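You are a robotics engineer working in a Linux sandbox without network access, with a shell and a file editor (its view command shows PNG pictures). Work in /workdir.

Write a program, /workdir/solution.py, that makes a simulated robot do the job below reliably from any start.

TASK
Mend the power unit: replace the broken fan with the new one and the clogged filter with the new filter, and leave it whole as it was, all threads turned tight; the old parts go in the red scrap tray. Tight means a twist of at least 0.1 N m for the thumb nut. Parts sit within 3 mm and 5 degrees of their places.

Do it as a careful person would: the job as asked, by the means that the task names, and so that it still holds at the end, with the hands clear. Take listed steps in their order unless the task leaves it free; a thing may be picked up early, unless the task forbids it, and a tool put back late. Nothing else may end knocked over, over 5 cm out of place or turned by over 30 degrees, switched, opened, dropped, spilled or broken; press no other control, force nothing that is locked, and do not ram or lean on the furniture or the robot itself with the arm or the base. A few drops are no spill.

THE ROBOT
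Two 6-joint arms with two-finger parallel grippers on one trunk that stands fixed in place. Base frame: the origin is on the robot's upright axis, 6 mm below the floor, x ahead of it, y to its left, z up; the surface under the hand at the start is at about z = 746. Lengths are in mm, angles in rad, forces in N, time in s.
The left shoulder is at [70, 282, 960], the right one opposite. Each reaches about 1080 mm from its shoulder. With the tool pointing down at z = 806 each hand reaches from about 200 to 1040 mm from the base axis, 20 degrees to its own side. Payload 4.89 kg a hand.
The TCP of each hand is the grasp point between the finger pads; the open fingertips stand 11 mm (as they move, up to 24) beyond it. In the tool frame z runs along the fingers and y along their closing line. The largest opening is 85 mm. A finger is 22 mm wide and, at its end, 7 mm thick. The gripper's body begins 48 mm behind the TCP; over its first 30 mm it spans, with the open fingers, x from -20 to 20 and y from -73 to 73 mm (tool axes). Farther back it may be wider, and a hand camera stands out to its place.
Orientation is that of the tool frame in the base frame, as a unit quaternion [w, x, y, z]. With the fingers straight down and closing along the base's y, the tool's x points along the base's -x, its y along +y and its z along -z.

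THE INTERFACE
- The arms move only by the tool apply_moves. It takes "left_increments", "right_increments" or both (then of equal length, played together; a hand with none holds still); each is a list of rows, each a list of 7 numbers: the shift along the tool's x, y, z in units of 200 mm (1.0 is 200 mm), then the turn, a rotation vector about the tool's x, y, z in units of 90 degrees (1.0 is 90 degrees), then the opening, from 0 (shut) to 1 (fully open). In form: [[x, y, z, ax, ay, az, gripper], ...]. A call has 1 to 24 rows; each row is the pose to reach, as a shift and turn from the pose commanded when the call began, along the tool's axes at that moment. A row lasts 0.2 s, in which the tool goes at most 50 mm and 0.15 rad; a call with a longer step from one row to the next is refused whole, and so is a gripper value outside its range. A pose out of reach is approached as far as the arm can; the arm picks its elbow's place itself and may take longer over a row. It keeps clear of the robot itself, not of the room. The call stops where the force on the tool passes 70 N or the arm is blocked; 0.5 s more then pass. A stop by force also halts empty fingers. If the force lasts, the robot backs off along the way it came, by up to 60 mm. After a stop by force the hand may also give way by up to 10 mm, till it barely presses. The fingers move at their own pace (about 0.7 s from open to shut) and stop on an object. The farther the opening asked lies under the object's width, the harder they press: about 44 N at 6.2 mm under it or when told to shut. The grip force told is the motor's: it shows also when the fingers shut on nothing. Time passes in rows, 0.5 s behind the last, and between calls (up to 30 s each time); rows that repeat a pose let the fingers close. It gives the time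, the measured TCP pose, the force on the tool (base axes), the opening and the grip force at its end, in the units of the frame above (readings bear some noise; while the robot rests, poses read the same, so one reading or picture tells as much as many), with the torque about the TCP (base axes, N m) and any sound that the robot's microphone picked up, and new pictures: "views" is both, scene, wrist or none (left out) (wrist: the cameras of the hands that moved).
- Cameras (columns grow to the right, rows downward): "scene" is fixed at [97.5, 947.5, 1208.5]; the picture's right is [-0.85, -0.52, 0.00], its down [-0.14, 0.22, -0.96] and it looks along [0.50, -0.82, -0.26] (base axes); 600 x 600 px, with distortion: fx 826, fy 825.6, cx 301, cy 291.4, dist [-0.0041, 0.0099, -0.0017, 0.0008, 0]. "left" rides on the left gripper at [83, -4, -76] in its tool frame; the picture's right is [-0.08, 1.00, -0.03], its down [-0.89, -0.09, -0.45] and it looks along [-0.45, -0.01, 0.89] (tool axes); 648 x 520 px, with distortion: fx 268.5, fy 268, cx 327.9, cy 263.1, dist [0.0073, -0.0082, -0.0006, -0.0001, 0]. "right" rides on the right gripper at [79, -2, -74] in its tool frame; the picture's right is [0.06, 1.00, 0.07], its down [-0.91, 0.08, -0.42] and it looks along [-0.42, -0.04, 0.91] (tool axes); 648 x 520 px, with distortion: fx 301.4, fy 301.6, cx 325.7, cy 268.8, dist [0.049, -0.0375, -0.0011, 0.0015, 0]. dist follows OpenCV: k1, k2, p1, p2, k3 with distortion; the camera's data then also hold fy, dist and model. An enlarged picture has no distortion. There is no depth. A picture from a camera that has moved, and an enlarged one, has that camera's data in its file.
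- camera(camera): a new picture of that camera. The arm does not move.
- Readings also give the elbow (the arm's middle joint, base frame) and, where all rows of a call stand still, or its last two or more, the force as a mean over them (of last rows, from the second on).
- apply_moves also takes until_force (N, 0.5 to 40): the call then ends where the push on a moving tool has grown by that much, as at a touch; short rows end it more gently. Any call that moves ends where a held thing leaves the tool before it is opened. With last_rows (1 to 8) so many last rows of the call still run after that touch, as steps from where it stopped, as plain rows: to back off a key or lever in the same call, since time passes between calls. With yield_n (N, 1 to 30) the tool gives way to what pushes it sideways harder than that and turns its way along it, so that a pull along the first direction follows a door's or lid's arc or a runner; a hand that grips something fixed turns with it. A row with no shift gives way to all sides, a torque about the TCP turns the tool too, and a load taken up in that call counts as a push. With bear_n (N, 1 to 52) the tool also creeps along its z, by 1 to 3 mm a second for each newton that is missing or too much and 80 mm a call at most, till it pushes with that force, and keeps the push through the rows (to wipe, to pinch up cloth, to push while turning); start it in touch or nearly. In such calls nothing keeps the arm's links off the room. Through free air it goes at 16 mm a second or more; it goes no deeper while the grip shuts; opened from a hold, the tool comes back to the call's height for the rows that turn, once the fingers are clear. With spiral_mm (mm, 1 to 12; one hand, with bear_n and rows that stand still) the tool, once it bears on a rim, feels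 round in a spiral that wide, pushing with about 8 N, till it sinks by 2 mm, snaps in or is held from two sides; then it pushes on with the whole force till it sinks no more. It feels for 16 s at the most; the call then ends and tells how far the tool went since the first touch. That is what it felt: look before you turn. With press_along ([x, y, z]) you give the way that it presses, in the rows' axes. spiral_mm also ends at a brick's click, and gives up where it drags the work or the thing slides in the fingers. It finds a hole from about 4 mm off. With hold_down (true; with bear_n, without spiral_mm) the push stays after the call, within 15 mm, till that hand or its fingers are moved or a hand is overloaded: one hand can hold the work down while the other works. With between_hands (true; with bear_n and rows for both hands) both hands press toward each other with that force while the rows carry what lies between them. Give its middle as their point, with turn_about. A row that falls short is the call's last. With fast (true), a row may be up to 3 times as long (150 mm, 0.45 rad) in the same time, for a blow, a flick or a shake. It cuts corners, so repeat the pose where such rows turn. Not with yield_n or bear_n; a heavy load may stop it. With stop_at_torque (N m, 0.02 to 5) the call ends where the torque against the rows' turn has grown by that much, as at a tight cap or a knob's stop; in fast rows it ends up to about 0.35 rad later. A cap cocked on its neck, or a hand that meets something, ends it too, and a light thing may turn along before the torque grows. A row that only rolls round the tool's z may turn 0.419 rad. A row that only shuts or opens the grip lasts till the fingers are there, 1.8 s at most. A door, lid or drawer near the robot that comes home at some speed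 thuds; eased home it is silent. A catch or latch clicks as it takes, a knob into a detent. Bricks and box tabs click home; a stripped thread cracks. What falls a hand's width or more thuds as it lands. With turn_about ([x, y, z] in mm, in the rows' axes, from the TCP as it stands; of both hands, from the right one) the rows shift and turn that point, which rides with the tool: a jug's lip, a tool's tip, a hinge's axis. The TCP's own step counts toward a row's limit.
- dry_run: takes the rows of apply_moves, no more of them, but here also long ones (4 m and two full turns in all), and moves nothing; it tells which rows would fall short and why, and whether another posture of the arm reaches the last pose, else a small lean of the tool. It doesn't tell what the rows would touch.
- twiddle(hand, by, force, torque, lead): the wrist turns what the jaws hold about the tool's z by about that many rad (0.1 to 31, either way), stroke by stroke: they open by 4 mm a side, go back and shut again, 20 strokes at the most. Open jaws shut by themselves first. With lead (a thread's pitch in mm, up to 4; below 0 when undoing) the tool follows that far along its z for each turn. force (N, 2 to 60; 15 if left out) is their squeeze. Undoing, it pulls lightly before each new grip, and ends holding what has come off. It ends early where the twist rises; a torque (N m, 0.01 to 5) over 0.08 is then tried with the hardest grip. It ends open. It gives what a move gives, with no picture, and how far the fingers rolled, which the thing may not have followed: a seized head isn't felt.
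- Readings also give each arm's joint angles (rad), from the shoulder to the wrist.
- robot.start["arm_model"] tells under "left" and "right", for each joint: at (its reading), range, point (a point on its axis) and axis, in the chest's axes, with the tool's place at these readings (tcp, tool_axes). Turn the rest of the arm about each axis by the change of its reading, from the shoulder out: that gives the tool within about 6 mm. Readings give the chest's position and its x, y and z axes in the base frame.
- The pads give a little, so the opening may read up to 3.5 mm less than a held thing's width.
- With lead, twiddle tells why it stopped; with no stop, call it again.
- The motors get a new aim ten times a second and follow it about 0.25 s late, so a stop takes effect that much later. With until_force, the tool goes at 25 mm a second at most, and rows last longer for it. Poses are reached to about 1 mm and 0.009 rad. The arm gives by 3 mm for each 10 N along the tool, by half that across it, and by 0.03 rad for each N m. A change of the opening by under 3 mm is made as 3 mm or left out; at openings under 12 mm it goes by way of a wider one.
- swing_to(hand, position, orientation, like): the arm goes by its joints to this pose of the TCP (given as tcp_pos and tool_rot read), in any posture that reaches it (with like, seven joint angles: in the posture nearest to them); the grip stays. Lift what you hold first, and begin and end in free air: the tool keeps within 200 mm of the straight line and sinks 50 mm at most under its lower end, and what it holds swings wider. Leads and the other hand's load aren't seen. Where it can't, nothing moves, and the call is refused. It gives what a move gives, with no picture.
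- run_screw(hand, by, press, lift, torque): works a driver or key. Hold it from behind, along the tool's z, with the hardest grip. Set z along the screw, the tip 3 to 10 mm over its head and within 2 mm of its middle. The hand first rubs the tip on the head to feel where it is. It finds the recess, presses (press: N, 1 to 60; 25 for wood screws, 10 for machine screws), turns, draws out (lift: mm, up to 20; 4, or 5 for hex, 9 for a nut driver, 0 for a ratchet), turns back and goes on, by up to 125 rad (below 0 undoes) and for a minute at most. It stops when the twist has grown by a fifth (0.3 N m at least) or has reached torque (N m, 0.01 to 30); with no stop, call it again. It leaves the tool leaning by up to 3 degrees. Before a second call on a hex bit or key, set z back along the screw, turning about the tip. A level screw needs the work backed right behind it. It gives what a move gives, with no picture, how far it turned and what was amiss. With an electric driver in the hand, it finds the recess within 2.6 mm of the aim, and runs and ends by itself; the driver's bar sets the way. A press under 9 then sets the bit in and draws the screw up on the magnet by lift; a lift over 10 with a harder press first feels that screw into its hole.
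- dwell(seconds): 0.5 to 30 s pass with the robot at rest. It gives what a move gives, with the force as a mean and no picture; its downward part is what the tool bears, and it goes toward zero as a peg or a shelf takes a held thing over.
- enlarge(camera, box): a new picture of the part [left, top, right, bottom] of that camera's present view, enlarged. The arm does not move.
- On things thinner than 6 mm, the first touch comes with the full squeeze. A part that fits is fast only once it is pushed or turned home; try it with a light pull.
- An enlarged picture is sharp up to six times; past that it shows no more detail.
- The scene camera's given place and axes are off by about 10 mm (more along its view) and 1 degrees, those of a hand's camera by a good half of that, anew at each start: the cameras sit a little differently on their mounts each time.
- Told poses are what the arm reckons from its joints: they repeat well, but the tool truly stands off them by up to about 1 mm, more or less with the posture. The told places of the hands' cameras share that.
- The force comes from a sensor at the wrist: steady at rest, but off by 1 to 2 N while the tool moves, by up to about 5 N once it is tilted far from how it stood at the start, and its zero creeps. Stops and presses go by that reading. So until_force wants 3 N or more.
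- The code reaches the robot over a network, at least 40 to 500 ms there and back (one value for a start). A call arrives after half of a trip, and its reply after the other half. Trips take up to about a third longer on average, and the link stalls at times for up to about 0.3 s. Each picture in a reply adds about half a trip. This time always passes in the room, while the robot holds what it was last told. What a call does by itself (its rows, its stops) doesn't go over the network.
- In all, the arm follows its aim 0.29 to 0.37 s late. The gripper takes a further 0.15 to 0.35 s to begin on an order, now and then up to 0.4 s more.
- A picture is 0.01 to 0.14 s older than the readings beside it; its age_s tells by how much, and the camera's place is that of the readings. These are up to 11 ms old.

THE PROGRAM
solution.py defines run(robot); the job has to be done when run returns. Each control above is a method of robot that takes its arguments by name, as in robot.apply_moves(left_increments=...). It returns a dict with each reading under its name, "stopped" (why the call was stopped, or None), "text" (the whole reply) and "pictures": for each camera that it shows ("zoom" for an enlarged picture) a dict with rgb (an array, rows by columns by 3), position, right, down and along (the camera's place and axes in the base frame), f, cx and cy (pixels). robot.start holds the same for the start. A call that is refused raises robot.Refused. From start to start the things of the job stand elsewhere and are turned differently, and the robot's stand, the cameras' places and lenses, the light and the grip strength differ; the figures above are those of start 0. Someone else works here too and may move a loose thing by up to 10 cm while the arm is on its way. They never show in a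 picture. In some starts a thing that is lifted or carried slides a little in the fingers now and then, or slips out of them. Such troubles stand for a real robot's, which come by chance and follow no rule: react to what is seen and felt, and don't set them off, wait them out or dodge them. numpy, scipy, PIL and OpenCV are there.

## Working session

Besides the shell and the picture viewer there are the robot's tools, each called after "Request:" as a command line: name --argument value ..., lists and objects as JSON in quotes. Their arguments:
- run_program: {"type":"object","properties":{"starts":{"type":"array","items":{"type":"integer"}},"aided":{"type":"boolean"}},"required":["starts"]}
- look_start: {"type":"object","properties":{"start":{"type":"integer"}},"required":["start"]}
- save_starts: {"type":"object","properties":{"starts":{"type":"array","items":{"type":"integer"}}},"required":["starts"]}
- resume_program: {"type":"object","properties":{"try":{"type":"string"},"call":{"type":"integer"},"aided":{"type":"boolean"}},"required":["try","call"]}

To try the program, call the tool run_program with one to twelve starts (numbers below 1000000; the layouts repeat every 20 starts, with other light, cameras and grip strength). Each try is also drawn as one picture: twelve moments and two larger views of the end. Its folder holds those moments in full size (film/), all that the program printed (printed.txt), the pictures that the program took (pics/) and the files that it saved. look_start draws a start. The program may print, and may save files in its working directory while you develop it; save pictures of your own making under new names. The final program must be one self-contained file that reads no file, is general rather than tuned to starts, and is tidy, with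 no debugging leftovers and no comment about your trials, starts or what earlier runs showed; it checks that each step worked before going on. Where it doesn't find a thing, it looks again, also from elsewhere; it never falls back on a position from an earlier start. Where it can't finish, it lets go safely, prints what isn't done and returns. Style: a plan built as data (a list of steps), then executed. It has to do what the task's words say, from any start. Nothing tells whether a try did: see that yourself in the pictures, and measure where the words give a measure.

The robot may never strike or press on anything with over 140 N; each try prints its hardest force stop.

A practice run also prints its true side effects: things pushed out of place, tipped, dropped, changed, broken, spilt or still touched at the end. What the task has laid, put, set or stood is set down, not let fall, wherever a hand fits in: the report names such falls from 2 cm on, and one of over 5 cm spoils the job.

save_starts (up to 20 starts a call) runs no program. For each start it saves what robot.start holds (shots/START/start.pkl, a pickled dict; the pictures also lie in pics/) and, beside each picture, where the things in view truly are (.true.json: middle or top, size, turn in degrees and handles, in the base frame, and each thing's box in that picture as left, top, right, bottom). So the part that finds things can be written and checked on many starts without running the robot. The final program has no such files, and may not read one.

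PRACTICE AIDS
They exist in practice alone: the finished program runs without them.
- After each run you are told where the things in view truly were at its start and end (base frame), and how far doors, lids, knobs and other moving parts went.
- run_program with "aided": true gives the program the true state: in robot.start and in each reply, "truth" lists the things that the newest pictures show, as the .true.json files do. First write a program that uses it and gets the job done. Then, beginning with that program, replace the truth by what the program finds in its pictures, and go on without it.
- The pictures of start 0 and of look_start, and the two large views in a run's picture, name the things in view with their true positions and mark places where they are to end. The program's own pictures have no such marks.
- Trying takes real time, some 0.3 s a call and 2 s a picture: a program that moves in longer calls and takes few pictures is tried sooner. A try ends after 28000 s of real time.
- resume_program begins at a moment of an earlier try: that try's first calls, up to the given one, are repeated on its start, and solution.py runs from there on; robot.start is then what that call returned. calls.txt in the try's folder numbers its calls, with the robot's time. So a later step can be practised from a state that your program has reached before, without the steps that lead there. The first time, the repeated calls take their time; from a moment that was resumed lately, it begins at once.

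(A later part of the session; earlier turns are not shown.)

```bash
cd /workdir; wc -l dev/p*.py dev/head.py dev/x_log.py; cat dev/head.py dev/p1_geometry.py dev/p2_shapes.py
```

```text
   81 dev/p1_geometry.py
  158 dev/p2_shapes.py
   99 dev/p3_vision.py
  114 dev/p4_fit.py
  160 dev/p5_hand.py
  422 dev/p6_bench.py
  323 dev/p7_job.py
    9 dev/head.py
   66 dev/x_log.py
 1432 total
from collections import namedtuple
from itertools import product

import cv2
import numpy as np
from scipy.ndimage import gaussian_filter1d
from scipy.optimize import least_squares
from scipy.spatial.transform import Rotation

# ---------------------------------------------------------------- geometry

UP = np.array([0.0, 0.0, 1.0])


def shift(x=0.0, y=0.0, z=0.0):
    T = np.eye(4)
    T[:3, 3] = x, y, z
    return T


def turn(x=0.0, y=0.0, z=0.0):
    T = np.eye(4)
    T[:3, :3] = Rotation.from_rotvec([x, y, z]).as_matrix()
    return T


DOWN = turn(y=np.pi)


def inverse(T):
    return np.linalg.inv(T)


def moved(T, points):
    return np.asarray(points, float) @ T[:3, :3].T + T[:3, 3]


def norm(v):
    return np.linalg.norm(v, axis=-1)


def rotvec(T):
    return Rotation.from_matrix(T[:3, :3]).as_rotvec()


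def wrapped(angle, period=2 * np.pi):
    return (angle + period / 2) % period - period / 2


def yaw_of(T):
    return np.arctan2(T[1, 0] - T[0, 1], T[0, 0] + T[1, 1])


def tilt_of(T):
    return np.arccos(np.clip(T[2, 2], -1, 1))


def level(position, yaw=0.0):
    return shift(*position) @ turn(z=yaw)


def at_height(T, z):
    return shift(z=z - T[2, 3]) @ T


def grid(*axes):
    return np.stack(np.meshgrid(*axes, indexing="ij"), -1).reshape(-1, len(axes)).astype(float)


def hidden(points, eye, boxes):
    """Which points lie behind one of the boxes (pose, low corner, high corner)."""
    behind = np.zeros(points.shape[:-1], bool)
    for T, low, high in boxes:
        start = moved(inverse(T), points)
        way = moved(inverse(T), eye) - start + 1e-9
        a, b = (low - start) / way, (high - start) / way
        enter, leave = np.minimum(a, b).max(-1), np.maximum(a, b).min(-1)
        behind |= (enter < leave) & (leave > 0) & (enter < 1)
    return behind


def clearance(points, boxes):
    """Each point's distance from the nearest box; below zero inside one."""
    gaps = []
    for T, low, high in boxes:
        local = moved(inverse(T), points)
        outside = np.maximum(low - local, local - high)
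        gaps.append(norm(np.maximum(outside, 0)) + np.minimum(outside.max(1), 0))
    return np.min(gaps, 0)

# ---------------------------------------------------------------- shapes

def edges(points, tangents, face, other_face, contour=False):
    """Edge samples: place, direction, the normals of the two faces that meet there, and
    whether the edge shows only as an outline."""
    columns = [np.broadcast_to(c, np.shape(points)) for c in (points, tangents, face, other_face)]
    return np.column_stack([*columns, np.full(len(points), contour)])


def line(a, b, face=UP, other_face=UP, spacing=2.5, contour=False):
    a, b = np.array(a, float), np.array(b, float)
    n = max(2, round(norm(b - a) / spacing))
    points = a + np.outer((np.arange(n) + 0.5) / n, b - a)
    return edges(points, (b - a) / norm(b - a), face, other_face, contour)


def outward(angles):
    return np.stack([np.cos(angles), np.sin(angles), np.zeros_like(angles)], -1)


def circle(middle, radius, n, face=UP, solid=False):
    """A circle on a level face; `solid` where it is the end of a cylinder."""
    out = outward((np.arange(n) + 0.5) * 2 * np.pi / n)
    return edges(middle + radius * out, np.cross(UP, out), face, out if solid else face)


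def corners_of(x0, x1, y0, y1, z):
    points = np.array([[x0, y0, z], [x1, y0, z], [x1, y1, z], [x0, y1, z]], float)
    return list(zip(points, np.roll(points, -1, 0)))


def rectangle(x0, x1, y0, y1, z):
    return np.vstack([line(a, b) for a, b in corners_of(x0, x1, y0, y1, z)])


def block(x0, x1, y0, y1, height, spacing=2.5, foot=True):
    parts = []
    for a, b in corners_of(x0, x1, y0, y1, 0):
        side = np.cross(b - a, UP) / norm(b - a)
        parts.append(line(a + height * UP, b + height * UP, UP, side, spacing))
        if foot:
            parts.append(line(a, b, -UP, side, spacing))
            parts.append(line(a, a + height * UP, side, np.cross(side, UP), 2 * spacing, True))
    return np.vstack(parts)


class Shape:
    """What a thing looks like: its edges, its coloured spots, and boxes that it fills."""

    def __init__(self, edge_list, spots=(), boxes=()):
        self.edges = np.vstack(edge_list)
        self.spots = [(tint, np.array(points, float)) for tint, points in spots]
        self.boxes = [(np.array(low, float), np.array(high, float)) for low, high in boxes]

    def changed(self, scale=1.0, offset=(0, 0, 0)):
        rows = self.edges.copy()
        rows[:, :3] = rows[:, :3] * scale + offset
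        return Shape([rows], [(tint, p * scale + offset) for tint, p in self.spots],
                     [(a * scale + offset, b * scale + offset) for a, b in self.boxes])

    def __add__(self, other):
        return Shape([self.edges, other.edges], self.spots + other.spots, self.boxes + other.boxes)

    def solids(self, pose):
        return [(pose, low + 0.3, high - 0.3) for low, high in self.boxes]

    def facing(self, pose, eye):
        """Which edge samples are turned toward the eye."""
        way = moved(inverse(pose), eye) - self.edges[:, :3]
        way /= norm(way)[:, None]
        a, b = (way * self.edges[:, 6:9]).sum(1), (way * self.edges[:, 9:12]).sum(1)
        across = abs((way * self.edges[:, 3:6]).sum(1)) < 0.97
        return np.where(self.edges[:, 12] > 0, a * b < 0, np.maximum(a, b) > 0.1) & across

    def visible(self, pose, view):
        seen = view.sees(moved(pose, self.edges[:, :3]), self.solids(pose))
        return np.flatnonzero(self.facing(pose, view.eye) & seen)


# Proportions of the power unit, for plates 40 wide; the true scale is measured. A part's origin
# is the middle of its underside. The unit's origin is on the table under the middle of the fan.
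PLATE_WIDTH, HOLE_OFFSET, FAN_HEIGHT, PLATE_HEIGHT = 40.0, 16.0, 16.0, 6.4
NUT_WIDTH, NUT_HEIGHT = 12.55, 12.0
CASE, CASE_HEIGHT, STUD_TOP = (-33.6, 71.9, -36.75, 36.75), 47.2, 83.2
STUDS = (-HOLE_OFFSET, -HOLE_OFFSET), (HOLE_OFFSET, HOLE_OFFSET)
STACK_TOP = CASE_HEIGHT + FAN_HEIGHT + 2 * PLATE_HEIGHT
USUAL_SCALE = 1.2


def ring(radius, z, n=8):
    return circle([0, 0, z], radius, n)[:, :3]


def hole_places(z):
    return grid([-HOLE_OFFSET, HOLE_OFFSET], [-HOLE_OFFSET, HOLE_OFFSET], [z])


def plate_shape(height, tint):
    half = PLATE_WIDTH / 2
    places = hole_places(height)
    rim = np.vstack([grid([-18.5, 18.5], [-11, 11], [height]),
                     grid([-11, 11], [-18.5, 18.5], [height])])
    return Shape([block(-half, half, -half, half, height), *(circle(p, 1.84, 12) for p in places)],
                 [(tint, rim)])


def fan_shape(frame, blades, hub):
    top = FAN_HEIGHT
    return plate_shape(top, frame) + Shape(
        [circle([0, 0, top + 0.22], 7.22, 24), circle([0, 0, top], 18.3, 24)],
        [(hub, ring(4, top)), (blades, ring(11, top - 3))])


def filter_shape(tint):
    top = PLATE_HEIGHT
    shape = plate_shape(top, tint)
    fleece = np.vstack([ring(4, top), ring(11, top)])
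    return Shape([shape.edges], [*shape.spots, (tint, fleece), ("pit", hole_places(top))])


def guard_shape():
    top = PLATE_HEIGHT
    rings = [circle([0, 0, top], radius + side * 0.73, n)
             for radius, n in ((3.8, 4), (8.6, 12), (13.4, 16)) for side in (-1, 1)]
    spokes = [edges(grid(*order, [top]), way, UP, UP)
              for along, across in [((-15.6, -11, -6.2, 6.2, 11, 15.6), (-0.8, 0.8))]
              for order, way in (((along, across), [1, 0, 0]), ((across, along), [0, 1, 0]))]
    return plate_shape(top, "red") + Shape([*rings, *spokes, circle([0, 0, top], 17.42, 24)])


def nut_shape():
    radius, top = NUT_WIDTH / 2, NUT_HEIGHT
    angles = np.arange(36) * np.pi / 18
    flanks = [line(radius * out, radius * out + top * UP, a, b, contour=True) for out, a, b in
              zip(outward(angles), outward(angles - np.pi / 36), outward(angles + np.pi / 36))]
    ends = [part for z, face in ((0, -UP), (top, UP)) for part in
            (circle([0, 0, z], radius, 28, face, solid=True), circle([0, 0, z], 1.63, 14, face))]
    return Shape(flanks + ends, [("yellow", np.vstack([ring(4, top - 1), ring(4, top / 2)]))])


def unit_shape(stack_top):
    """The case with its labels; what is stacked on it only hides things."""
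    top, (x0, x1, y0, y1), half = CASE_HEIGHT, CASE, PLATE_WIDTH / 2 + 1
    labels = [rectangle(28.8, 67.2, *span, top + 0.35) for span in ((-8, 27.2), (-30.4, -14.4))]
    vent = [circle([0, 0, top], 17.6, 32)] if stack_top <= top else []
    return Shape([block(*CASE, top, spacing=4, foot=False), *labels, *vent],
                 [("yellow", grid(np.arange(33, 67, 6), [-27, -18], [top + 1]))],
                 [([x0, y0, 0], [x1, y1, top]), ([-half, -half, 0], [half, half, stack_top])])


def whole_unit_shape():
    shape = unit_shape(STACK_TOP - PLATE_HEIGHT - 1)
    shape += guard_shape().changed(offset=[0, 0, STACK_TOP - PLATE_HEIGHT])
    nut = Shape([nut_shape().edges], boxes=[([-4.6, -4.6, 0], [4.6, 4.6, NUT_HEIGHT])])
    for stud in STUDS:
        shape += nut.changed(offset=[*stud, STACK_TOP + 0.4])
    return shape
```

```bash
cd /workdir; cat dev/p3_vision.py dev/p4_fit.py dev/p5_hand.py
```

```text
# ---------------------------------------------------------------- pictures

def camera_pose(picture):
    T = shift(*picture["position"])
    axes = np.array([picture["right"], picture["down"], picture["along"]]).T
    T[:3, :3] = Rotation.from_matrix(axes).as_matrix()
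    return T


def ramp(x, zero, one):
    return np.clip((x - zero) / (one - zero), 0, 1)


class View:
    """A hand camera's picture, with the boxes that stand in its way."""

    def __init__(self, picture, correction, blinds):
        self.rgb = np.asarray(picture["rgb"], np.float32)
        self.told = camera_pose(picture)
        self.pose = self.told @ correction
        self.blinds = blinds
        self.focal = np.array([picture["f"], picture.get("fy", picture["f"])])
        self.middle = np.array([picture["cx"], picture["cy"]])
        self.dist = picture.get("dist")
        pixels = self.rgb[::4, ::4].reshape(-1, 3)
        top = pixels.max(1)
        plain = (pixels.min(1) > 0.65 * top) & (top > 0.6 * np.percentile(top, 80))
        self.grey = np.median(pixels[plain] if plain.any() else pixels, 0) + 1

    @property
    def eye(self):
        return self.pose[:3, 3]

    def pixel_size(self, point):
        return max((point - self.eye) @ self.pose[:3, 2], 20.0) / self.focal[0]

    def project(self, points):
        c = (points - self.eye) @ self.pose[:3, :3]
        xy = np.clip(c[..., :2] / np.maximum(c[..., 2:], 1.0), -50, 50)
        if self.dist is not None:
            k1, k2, p1, p2, k3 = self.dist
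            x, y = xy[..., 0], xy[..., 1]
            r2 = np.minimum(x * x + y * y, 2.0)
            gain = 1 + r2 * (k1 + r2 * (k2 + r2 * k3))
            xy = np.stack([x * gain + 2 * p1 * x * y + p2 * (r2 + 2 * x * x),
                           y * gain + 2 * p2 * x * y + p1 * (r2 + 2 * y * y)], -1)
        return xy * self.focal + self.middle

    def colours(self, points):
        uv = self.project(points).astype(np.float32).reshape(len(points), -1, 2)
        rgb = cv2.remap(self.rgb, uv, None, cv2.INTER_LINEAR, borderMode=cv2.BORDER_REPLICATE)
        return rgb.reshape(points.shape)

    def sees(self, points, boxes=()):
        uv = self.project(points)
        seen = ((uv > 3) & (uv < np.array(self.rgb.shape[1::-1]) - 4)).all(-1)
        return seen & ~hidden(points, self.eye, [*self.blinds, *boxes])

    def tints(self, rgb):
        """How well each pixel of an image fits each named colour, from 0 to 1."""
        hsv = cv2.cvtColor((rgb / self.grey).astype(np.float32), cv2.COLOR_RGB2HSV)
        hue, full, bright = np.moveaxis(hsv, -1, 0)
        around = cv2.morphologyEx(bright, cv2.MORPH_CLOSE, np.ones((7, 7), np.uint8))
        sunk = cv2.dilate(1 - bright / (around + 0.01), np.ones((3, 3), np.uint8))

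        def near(middle, width):
            return ramp(abs(wrapped(hue - middle, 360)), width + 8, width)

        return {
            "red": near(3, 30) * ramp(full, 0.25, 0.45) * ramp(bright, 0.5, 0.8),
            "yellow": near(48, 18) * ramp(full, 0.2, 0.45),
            "blue": near(220, 30) * ramp(full, 0.25, 0.45),
            "brown": near(32, 25) * ramp(full, 0.12, 0.22) * ramp(full, 0.8, 0.65)
            * ramp(bright, 1.3, 1.0),
            "black": ramp(bright, 0.7, 0.5),
            "white": ramp(bright, 0.75, 1.1) * ramp(full, 0.4, 0.25),
            "pit": ramp(sunk, 0.08, 0.25),
        }

    def from_above(self, middle, half, step):
        """The level plane through a point: its grid of places and their colours."""
        n = int(half / step)
        line = np.arange(-n, n + 1) * step
        places = (grid(line, line, [0]) + middle).reshape(len(line), len(line), 3)
        corners = grid([-step / 4, step / 4], [-step / 4, step / 4], [0])
        return places, np.mean([self.colours(places + c) for c in corners], 0)

    def patches(self, tint, height, smallest, largest):
        """The patches of a colour with an area (mm2) in this range, each as its places (x, y)
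        at a height, the nearest one first."""
        step = 1.5
        places, image = self.from_above(np.array([self.eye[0] + 80, self.eye[1], height]), 330, step)
        mask = ((self.tints(image)[tint] > 0.4) & self.sees(places)).astype(np.uint8)
        mask = cv2.morphologyEx(mask, cv2.MORPH_CLOSE, np.ones((3, 3), np.uint8))
        outlines = cv2.findContours(mask, cv2.RETR_EXTERNAL, cv2.CHAIN_APPROX_NONE)[0]
        found = [places[cv2.drawContours(0 * mask, [outline], 0, 1, -1) > 0][:, :2] for outline in outlines
                 if smallest < cv2.contourArea(outline) * step ** 2 < largest]
        return sorted(found, key=lambda patch: norm(patch.mean(0) - self.eye[:2]))

# ---------------------------------------------------------------- fitting shapes to pictures

Match = namedtuple("Match", "index planes offsets found")


def match_edges(view, shape, pose, reach):
    """Looks across each visible edge sample, `reach` mm either way, for an edge in the picture.
    Each one found is given as the normal of the plane that it spans with the eye."""
    index = shape.visible(pose, view)
    if not len(index):
        return Match(index, np.zeros((0, 3)), np.zeros(0), np.zeros(0, bool))
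    points = moved(pose, shape.edges[index, :3])
    tangents = shape.edges[index, 3:6] @ pose[:3, :3].T
    across = np.cross(points - view.eye, tangents)
    across /= norm(across)[:, None]
    pixel = view.pixel_size(points.mean(0))
    reach = max(reach, 2.5 * pixel)
    steps = np.arange(-int(2 * reach / pixel) - 7, int(2 * reach / pixel) + 8) * pixel / 2
    lines = points[:, None] + steps[:, None] * across[:, None]
    profile = np.mean([view.colours(lines + k * pixel * tangents[:, None])
                       for k in range(-2, 3)], 0)
    slope = norm(gaussian_filter1d(profile, 2.0, axis=1, order=1))[:, 6:-6]
    steps = steps[7:-7]
    before, here, after = slope[:, :-2], slope[:, 1:-1], slope[:, 2:]
    contrast = here / (profile[:, 7:-7].mean(2) + 80)
    merit = np.where((here >= before) & (here > after) & (contrast > 0.005),
                     np.sqrt(np.minimum(contrast, 0.06)), 0) * np.exp(-(steps / reach) ** 2)
    best = np.arange(len(index)), merit.argmax(1)
    bend = np.maximum(2 * here[best] - before[best] - after[best], 1e-6)
    offsets = steps[best[1]] + np.clip((after[best] - before[best]) / bend, -1, 1) * pixel / 4
    planes = np.cross(points + offsets[:, None] * across - view.eye, tangents)
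    return Match(index, planes / norm(planes)[:, None], offsets, merit[best] > 0)


def refine(view, shape, pose, slack, reaches=(2.0, 1.4, 0.9, 0.6, 0.4, 0.4)):
    """Moves a shape onto the picture's edges. `slack` tells how far the pose may be off: along
    the base's axes (mm), then about them (rad). Gives the pose and the share of edges seen."""
    pose, change = pose.copy(), np.zeros(6)
    stiffness = np.diag(1 / np.array(slack, float) ** 2)
    for reach in reaches:
        match = match_edges(view, shape, pose, reach)
        planes, model = match.planes[match.found], shape.edges[match.index[match.found], :3]
        spread = max(reach / 3, 0.5 * view.pixel_size(pose[:3, 3]))
        for _ in range(4):
            points = moved(pose, model)
            errors = ((points - view.eye) * planes).sum(1)
            J = np.hstack([planes, np.cross(points - pose[:3, 3], planes)])
            weighted = J.T / (spread ** 2 + errors ** 2) / 4
            step = -np.linalg.solve(weighted @ J + stiffness, weighted @ errors + stiffness @ change)
            change += step
            pose[:3, :3] = turn(*step[3:])[:3, :3] @ pose[:3, :3]
            pose[:3, 3] += step[:3]
    match = match_edges(view, shape, pose, reaches[-1])
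    close = match.found & (abs(match.offsets) < max(0.25, view.pixel_size(pose[:3, 3])))
    return pose, close.sum() / max(len(close), 0.5 * shape.facing(pose, view.eye).sum(), 1)


def edge_maps(image):
    """For each of eight directions, how near each pixel is to an edge that runs across it."""
    image = cv2.GaussianBlur(image, (0, 0), 0.7)
    gx, gy = (g / (image.mean(2, keepdims=True) + 80) for g in np.gradient(image, axis=(0, 1)))
    slopes = [norm(gx * np.cos(a) + gy * np.sin(a)) for a in np.arange(8) * np.pi / 8]
    maps = []
    for k in range(8):
        own = np.maximum(slopes[k] - 1.5 * slopes[k - 4] - 0.004, 0).astype(np.float32)
        near = cv2.dilate(own / (own + 0.02), np.ones((3, 3), np.uint8))
        maps.append(cv2.GaussianBlur(near, (0, 0), 0.8))
    return [m - 0.5 * maps[k - 4] - 0.5 * cv2.blur(m, (21, 21)) for k, m in enumerate(maps)]


def search(view, guesses, radius, step):
    """Slides each (shape, pose) sideways over the picture, by up to `radius` mm. Gives, best
    first, the (merit, shape, pose) at which edges and colours agree with it."""
    shape, pose = guesses[0]
    middle = moved(pose, np.median(shape.edges[shape.facing(pose, view.eye), :3], 0))

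    def flattened(points):
        rays = points - view.eye
        return (view.eye + rays * ((middle[2] - view.eye[2]) / rays[:, 2:]) - middle)[:, :2] / step

    n = int(radius / step)
    rim = int(max(abs(flattened(moved(T, s.edges[:, :3]))).max() for s, T in guesses) + 16 / step)
    places, image = view.from_above(middle, (n + rim + 0.5) * step, step)
    seen = view.sees(places)
    directions = [m * seen for m in edge_maps(image)]
    tints = {name: np.where(seen, m, 0.4).astype(np.float32)
             for name, m in view.tints(image).items()}

    def slid(maps, points):
        total = np.zeros((2 * n + 1, 2 * n + 1), np.float32)
        for layer, (i, j) in zip(maps, np.clip(np.rint(points).astype(int) + rim, 0, 2 * rim)):
            total += layer[i:i + 2 * n + 1, j:j + 2 * n + 1]
        return total / max(len(points), 1)

    results = []
    for shape, pose in guesses:
        rows = shape.edges[shape.facing(pose, view.eye)]
        rows = rows[~hidden(moved(pose, rows[:, :3]), view.eye, shape.solids(pose))]
        rows = rows[::1 + len(rows) // 200]
        points = flattened(moved(pose, rows[:, :3]))
        dx, dy = (flattened(moved(pose, rows[:, :3] + rows[:, 3:6])) - points).T
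        ways = np.rint(np.arctan2(dx, -dy) * 8 / np.pi).astype(int) % 8
        merit = slid([directions[k] for k in ways], points)
        for tint, spots in shape.spots:
            spots = moved(pose, spots)
            spots = spots[~hidden(spots, view.eye, shape.solids(pose))]
            if len(spots):
                merit *= 0.2 + 0.8 * ramp(slid([tints[tint]] * len(spots), flattened(spots)), 0, 0.7)
        for _ in range(1 if radius < 40 else 4):
            i, j = np.unravel_index(merit.argmax(), merit.shape)
            results.append((float(merit[i, j]), shape, shift((i - n) * step, (j - n) * step) @ pose))
            cv2.circle(merit, (int(j), int(i)), int(15 / step), -1.0, -1)
    return sorted(results, key=lambda result: -result[0])

# ---------------------------------------------------------------- the hands

class Trouble(Exception):
    """Something didn't go as meant; the step may be tried again."""


FULL_OPENING = 85.0


def tip_depth(opening):
    """How far the fingertips stand beyond the TCP."""
    return float(np.interp(opening, [0, 15, 30, 47, 60, 73, 85],
                           [24.6, 24.7, 24.0, 22.1, 19.7, 16.1, 11.5]))


def heading(tool):
    """The tool's turn about the upright; 0 with the camera toward the robot."""
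    return yaw_of(tool @ DOWN)


class Hand:
    def __init__(self, robot, name, side):
        self.robot, self.name, self.side = robot, name, side
        self.read(robot.start)
        self.opening = min(self.width, FULL_OPENING)
        self.shoulder = np.add(robot.start["chest position"],
                               robot.start["arm_model"][name]["point"][0])
        self.lens = robot.start["pictures"][name]
        self.mount = inverse(self.pose) @ camera_pose(self.lens)
        self.correction = np.eye(4)
        self.table = None
        self.load = None
        self.load_in_tool = None

    def read(self, reply):
        w, x, y, z = reply[f"{self.name}_tool_rot"]
        self.pose = shift(*reply[f"{self.name}_tcp_pos"])
        self.pose[:3, :3] = Rotation.from_quat([x, y, z, w]).as_matrix()
        self.width = reply[f"{self.name}_grip_width"]
        self.squeeze = reply[f"{self.name}_grip_force"]
        joints = reply[f"{self.name}_joint angles"]
        wound = self.side * (joints[-1] - joints[0])
        self.yaw = wound + wrapped(heading(self.pose) - wound)
        return reply["stopped"]

    @property
    def position(self):
        return self.pose[:3, 3]

    def spare_reach(self, tool):
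        """How many mm the arm is short of full stretch with the tool at this pose."""
        wrist = tool[:3, 3] - 242 * tool[:3, 2] - self.shoulder
        swing = np.arcsin(min(1, 133.5 / norm(wrist[:2])))
        out = outward(np.arctan2(wrist[1], wrist[0]) + self.side * swing)
        link = np.cross(tool[:3, 2], np.cross(UP, out))
        wrist = wrist - 100 * link / norm(link)
        return 817 - np.hypot(wrist @ out, wrist[2])

    def within_reach(self, tool):
        while self.spare_reach(tool) < 8:
            way = (self.shoulder - tool[:3, 3])[:2]
            tool = shift(*(2 * way / norm(way))) @ tool
        return tool

    def outline(self, opening):
        """Points on the outside of fingers, body and camera, in the tool frame."""
        tip, half = tip_depth(opening), opening / 2
        finger = [(11, half, tip), (11, half + 7, tip), (11, half + 15, tip - 15),
                  (14, half + 18, tip - 33), (18, half + 32, tip - 48), (20, 73, -50), (50, 30, -85)]
        camera = moved(self.mount, grid([-22, 22], [-22, 22], [-35, 10]))
        return np.vstack([camera, *(grid([-x, 0, x], [-y, y], [z]) for x, y, z in finger)])

    def blinds(self):
        """The boxes of the hand and its load that hide things from its camera."""
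        tip, half = tip_depth(self.width), self.width / 2
        finger = [([-12, half + 1, -50], [12, half + 9, tip + 1]),
                  ([-14, half + 6, -50], [14, half + 20, tip - 10]),
                  ([-20, 0, -80], [20, 75, tip - 42])]
        return [(self.pose @ turn(z=angle), np.array(low), np.array(high))
                for angle in (0, np.pi) for low, high in finger]

    def play(self, poses, **options):
        """Runs through tool poses. Gives the reason of a stop, or None."""
        steps = [inverse(self.pose) @ pose for pose in poses]
        rows = [[*(step[:3, 3] / 200).tolist(), *(rotvec(step) / (np.pi / 2)).tolist(),
                 float(self.opening / FULL_OPENING)] for step in steps]
        stopped = self.read(self.robot.apply_moves(**{f"{self.name}_increments": rows}, **options))
        if self.load:
            thing = self.load
            thing.pose = self.pose @ self.load_in_tool
            if self.squeeze < 3 or self.width < self.opening + 1:
                self.load, thing.lost = None, True
                raise Trouble(f"the {thing.name} slipped out of the fingers")
        return stopped

    def move(self, goal, pace=40.0, touch=None):
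        """Goes straight to a pose at `pace` mm a row. With `touch` (N) it stops at a touch, and
        tells whether it did."""
        options = {"until_force": touch} if touch else {}
        for _ in range(12):
            lean, last_lean = (rotvec(turn(z=-heading(T)) @ T @ DOWN) for T in (self.pose, goal))
            way, swing, bend = goal[:3, 3] - self.position, heading(goal) - self.yaw, last_lean - lean
            n = int(max(norm(way) / pace, (abs(swing) + norm(bend)) / 0.14)) + 1
            shares = [min(k / n, 1) for k in range(1, min(n + (not touch), 24) + 1)]
            stopped = self.play([level(self.position + t * way, self.yaw + t * swing)
                                 @ turn(*(lean + t * bend)) @ DOWN for t in shares], **options)
            if stopped and not touch:
                raise Trouble(stopped)
            if stopped or shares[-1] == 1:
                break
        if not stopped and norm(goal[:3, 3] - self.position) > 6:
            raise Trouble(f"the {self.name} hand fell short of its aim")
        return bool(stopped)

    def settle(self, goal):
        """Goes to a pose close by, and takes out what the arm misses it by."""
        for _ in range(4):
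            miss = inverse(self.pose) @ goal
            if norm(miss[:3, 3]) < 0.25 and norm(rotvec(miss)) < 0.004:
                break
            self.move(goal, pace=8)

    def set_opening(self, opening):
        self.opening = float(np.clip(opening, 0, FULL_OPENING))
        self.play([self.pose] * 4)

    def close_on(self, width):
        """Grips something of this width, and tells whether it is there."""
        self.set_opening(width - 6)
        return self.squeeze > 5 and -3.6 < self.width - width < 2.5

    def take(self, thing):
        self.load, self.load_in_tool = thing, inverse(self.pose) @ thing.pose

    def let_go(self):
        self.load = None
        self.set_opening(self.width + 10)

    def twiddle(self, **options):
        self.load = None
        stopped = self.read(self.robot.twiddle(hand=self.name, **options))
        self.opening = max(0.0, self.width - 6) if self.squeeze > 5 else self.width
        return stopped or ""

    def view(self, picture, subject):
        in_the_way = [self.load.box()] if self.load not in (None, subject) else []
        return View(picture, self.correction, self.blinds() + in_the_way)

    def look(self):
        return self.view(self.robot.camera(camera=self.name)["pictures"][self.name], None)

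    def zoom(self, point, radius, subject=None):
        """An enlarged view of what lies within `radius` of a point."""
        x, y, z = moved(inverse(self.pose @ self.mount @ self.correction), point)
        z, f, size = max(z, 20.0), self.lens["f"], np.array(self.lens["rgb"].shape[1::-1])
        half = size * np.clip(radius * f * norm([x, y, z]) / z ** 2 / size[1], 1 / 12, 1 / 2)
        middle = np.clip([self.lens["cx"] + f * x / z, self.lens["cy"] + f * y / z], half, size - half)
        box = [int(round(edge)) for edge in (*(middle - half), *(middle + half))]
        return self.view(self.robot.enlarge(camera=self.name, box=box)["pictures"]["zoom"], subject)
```

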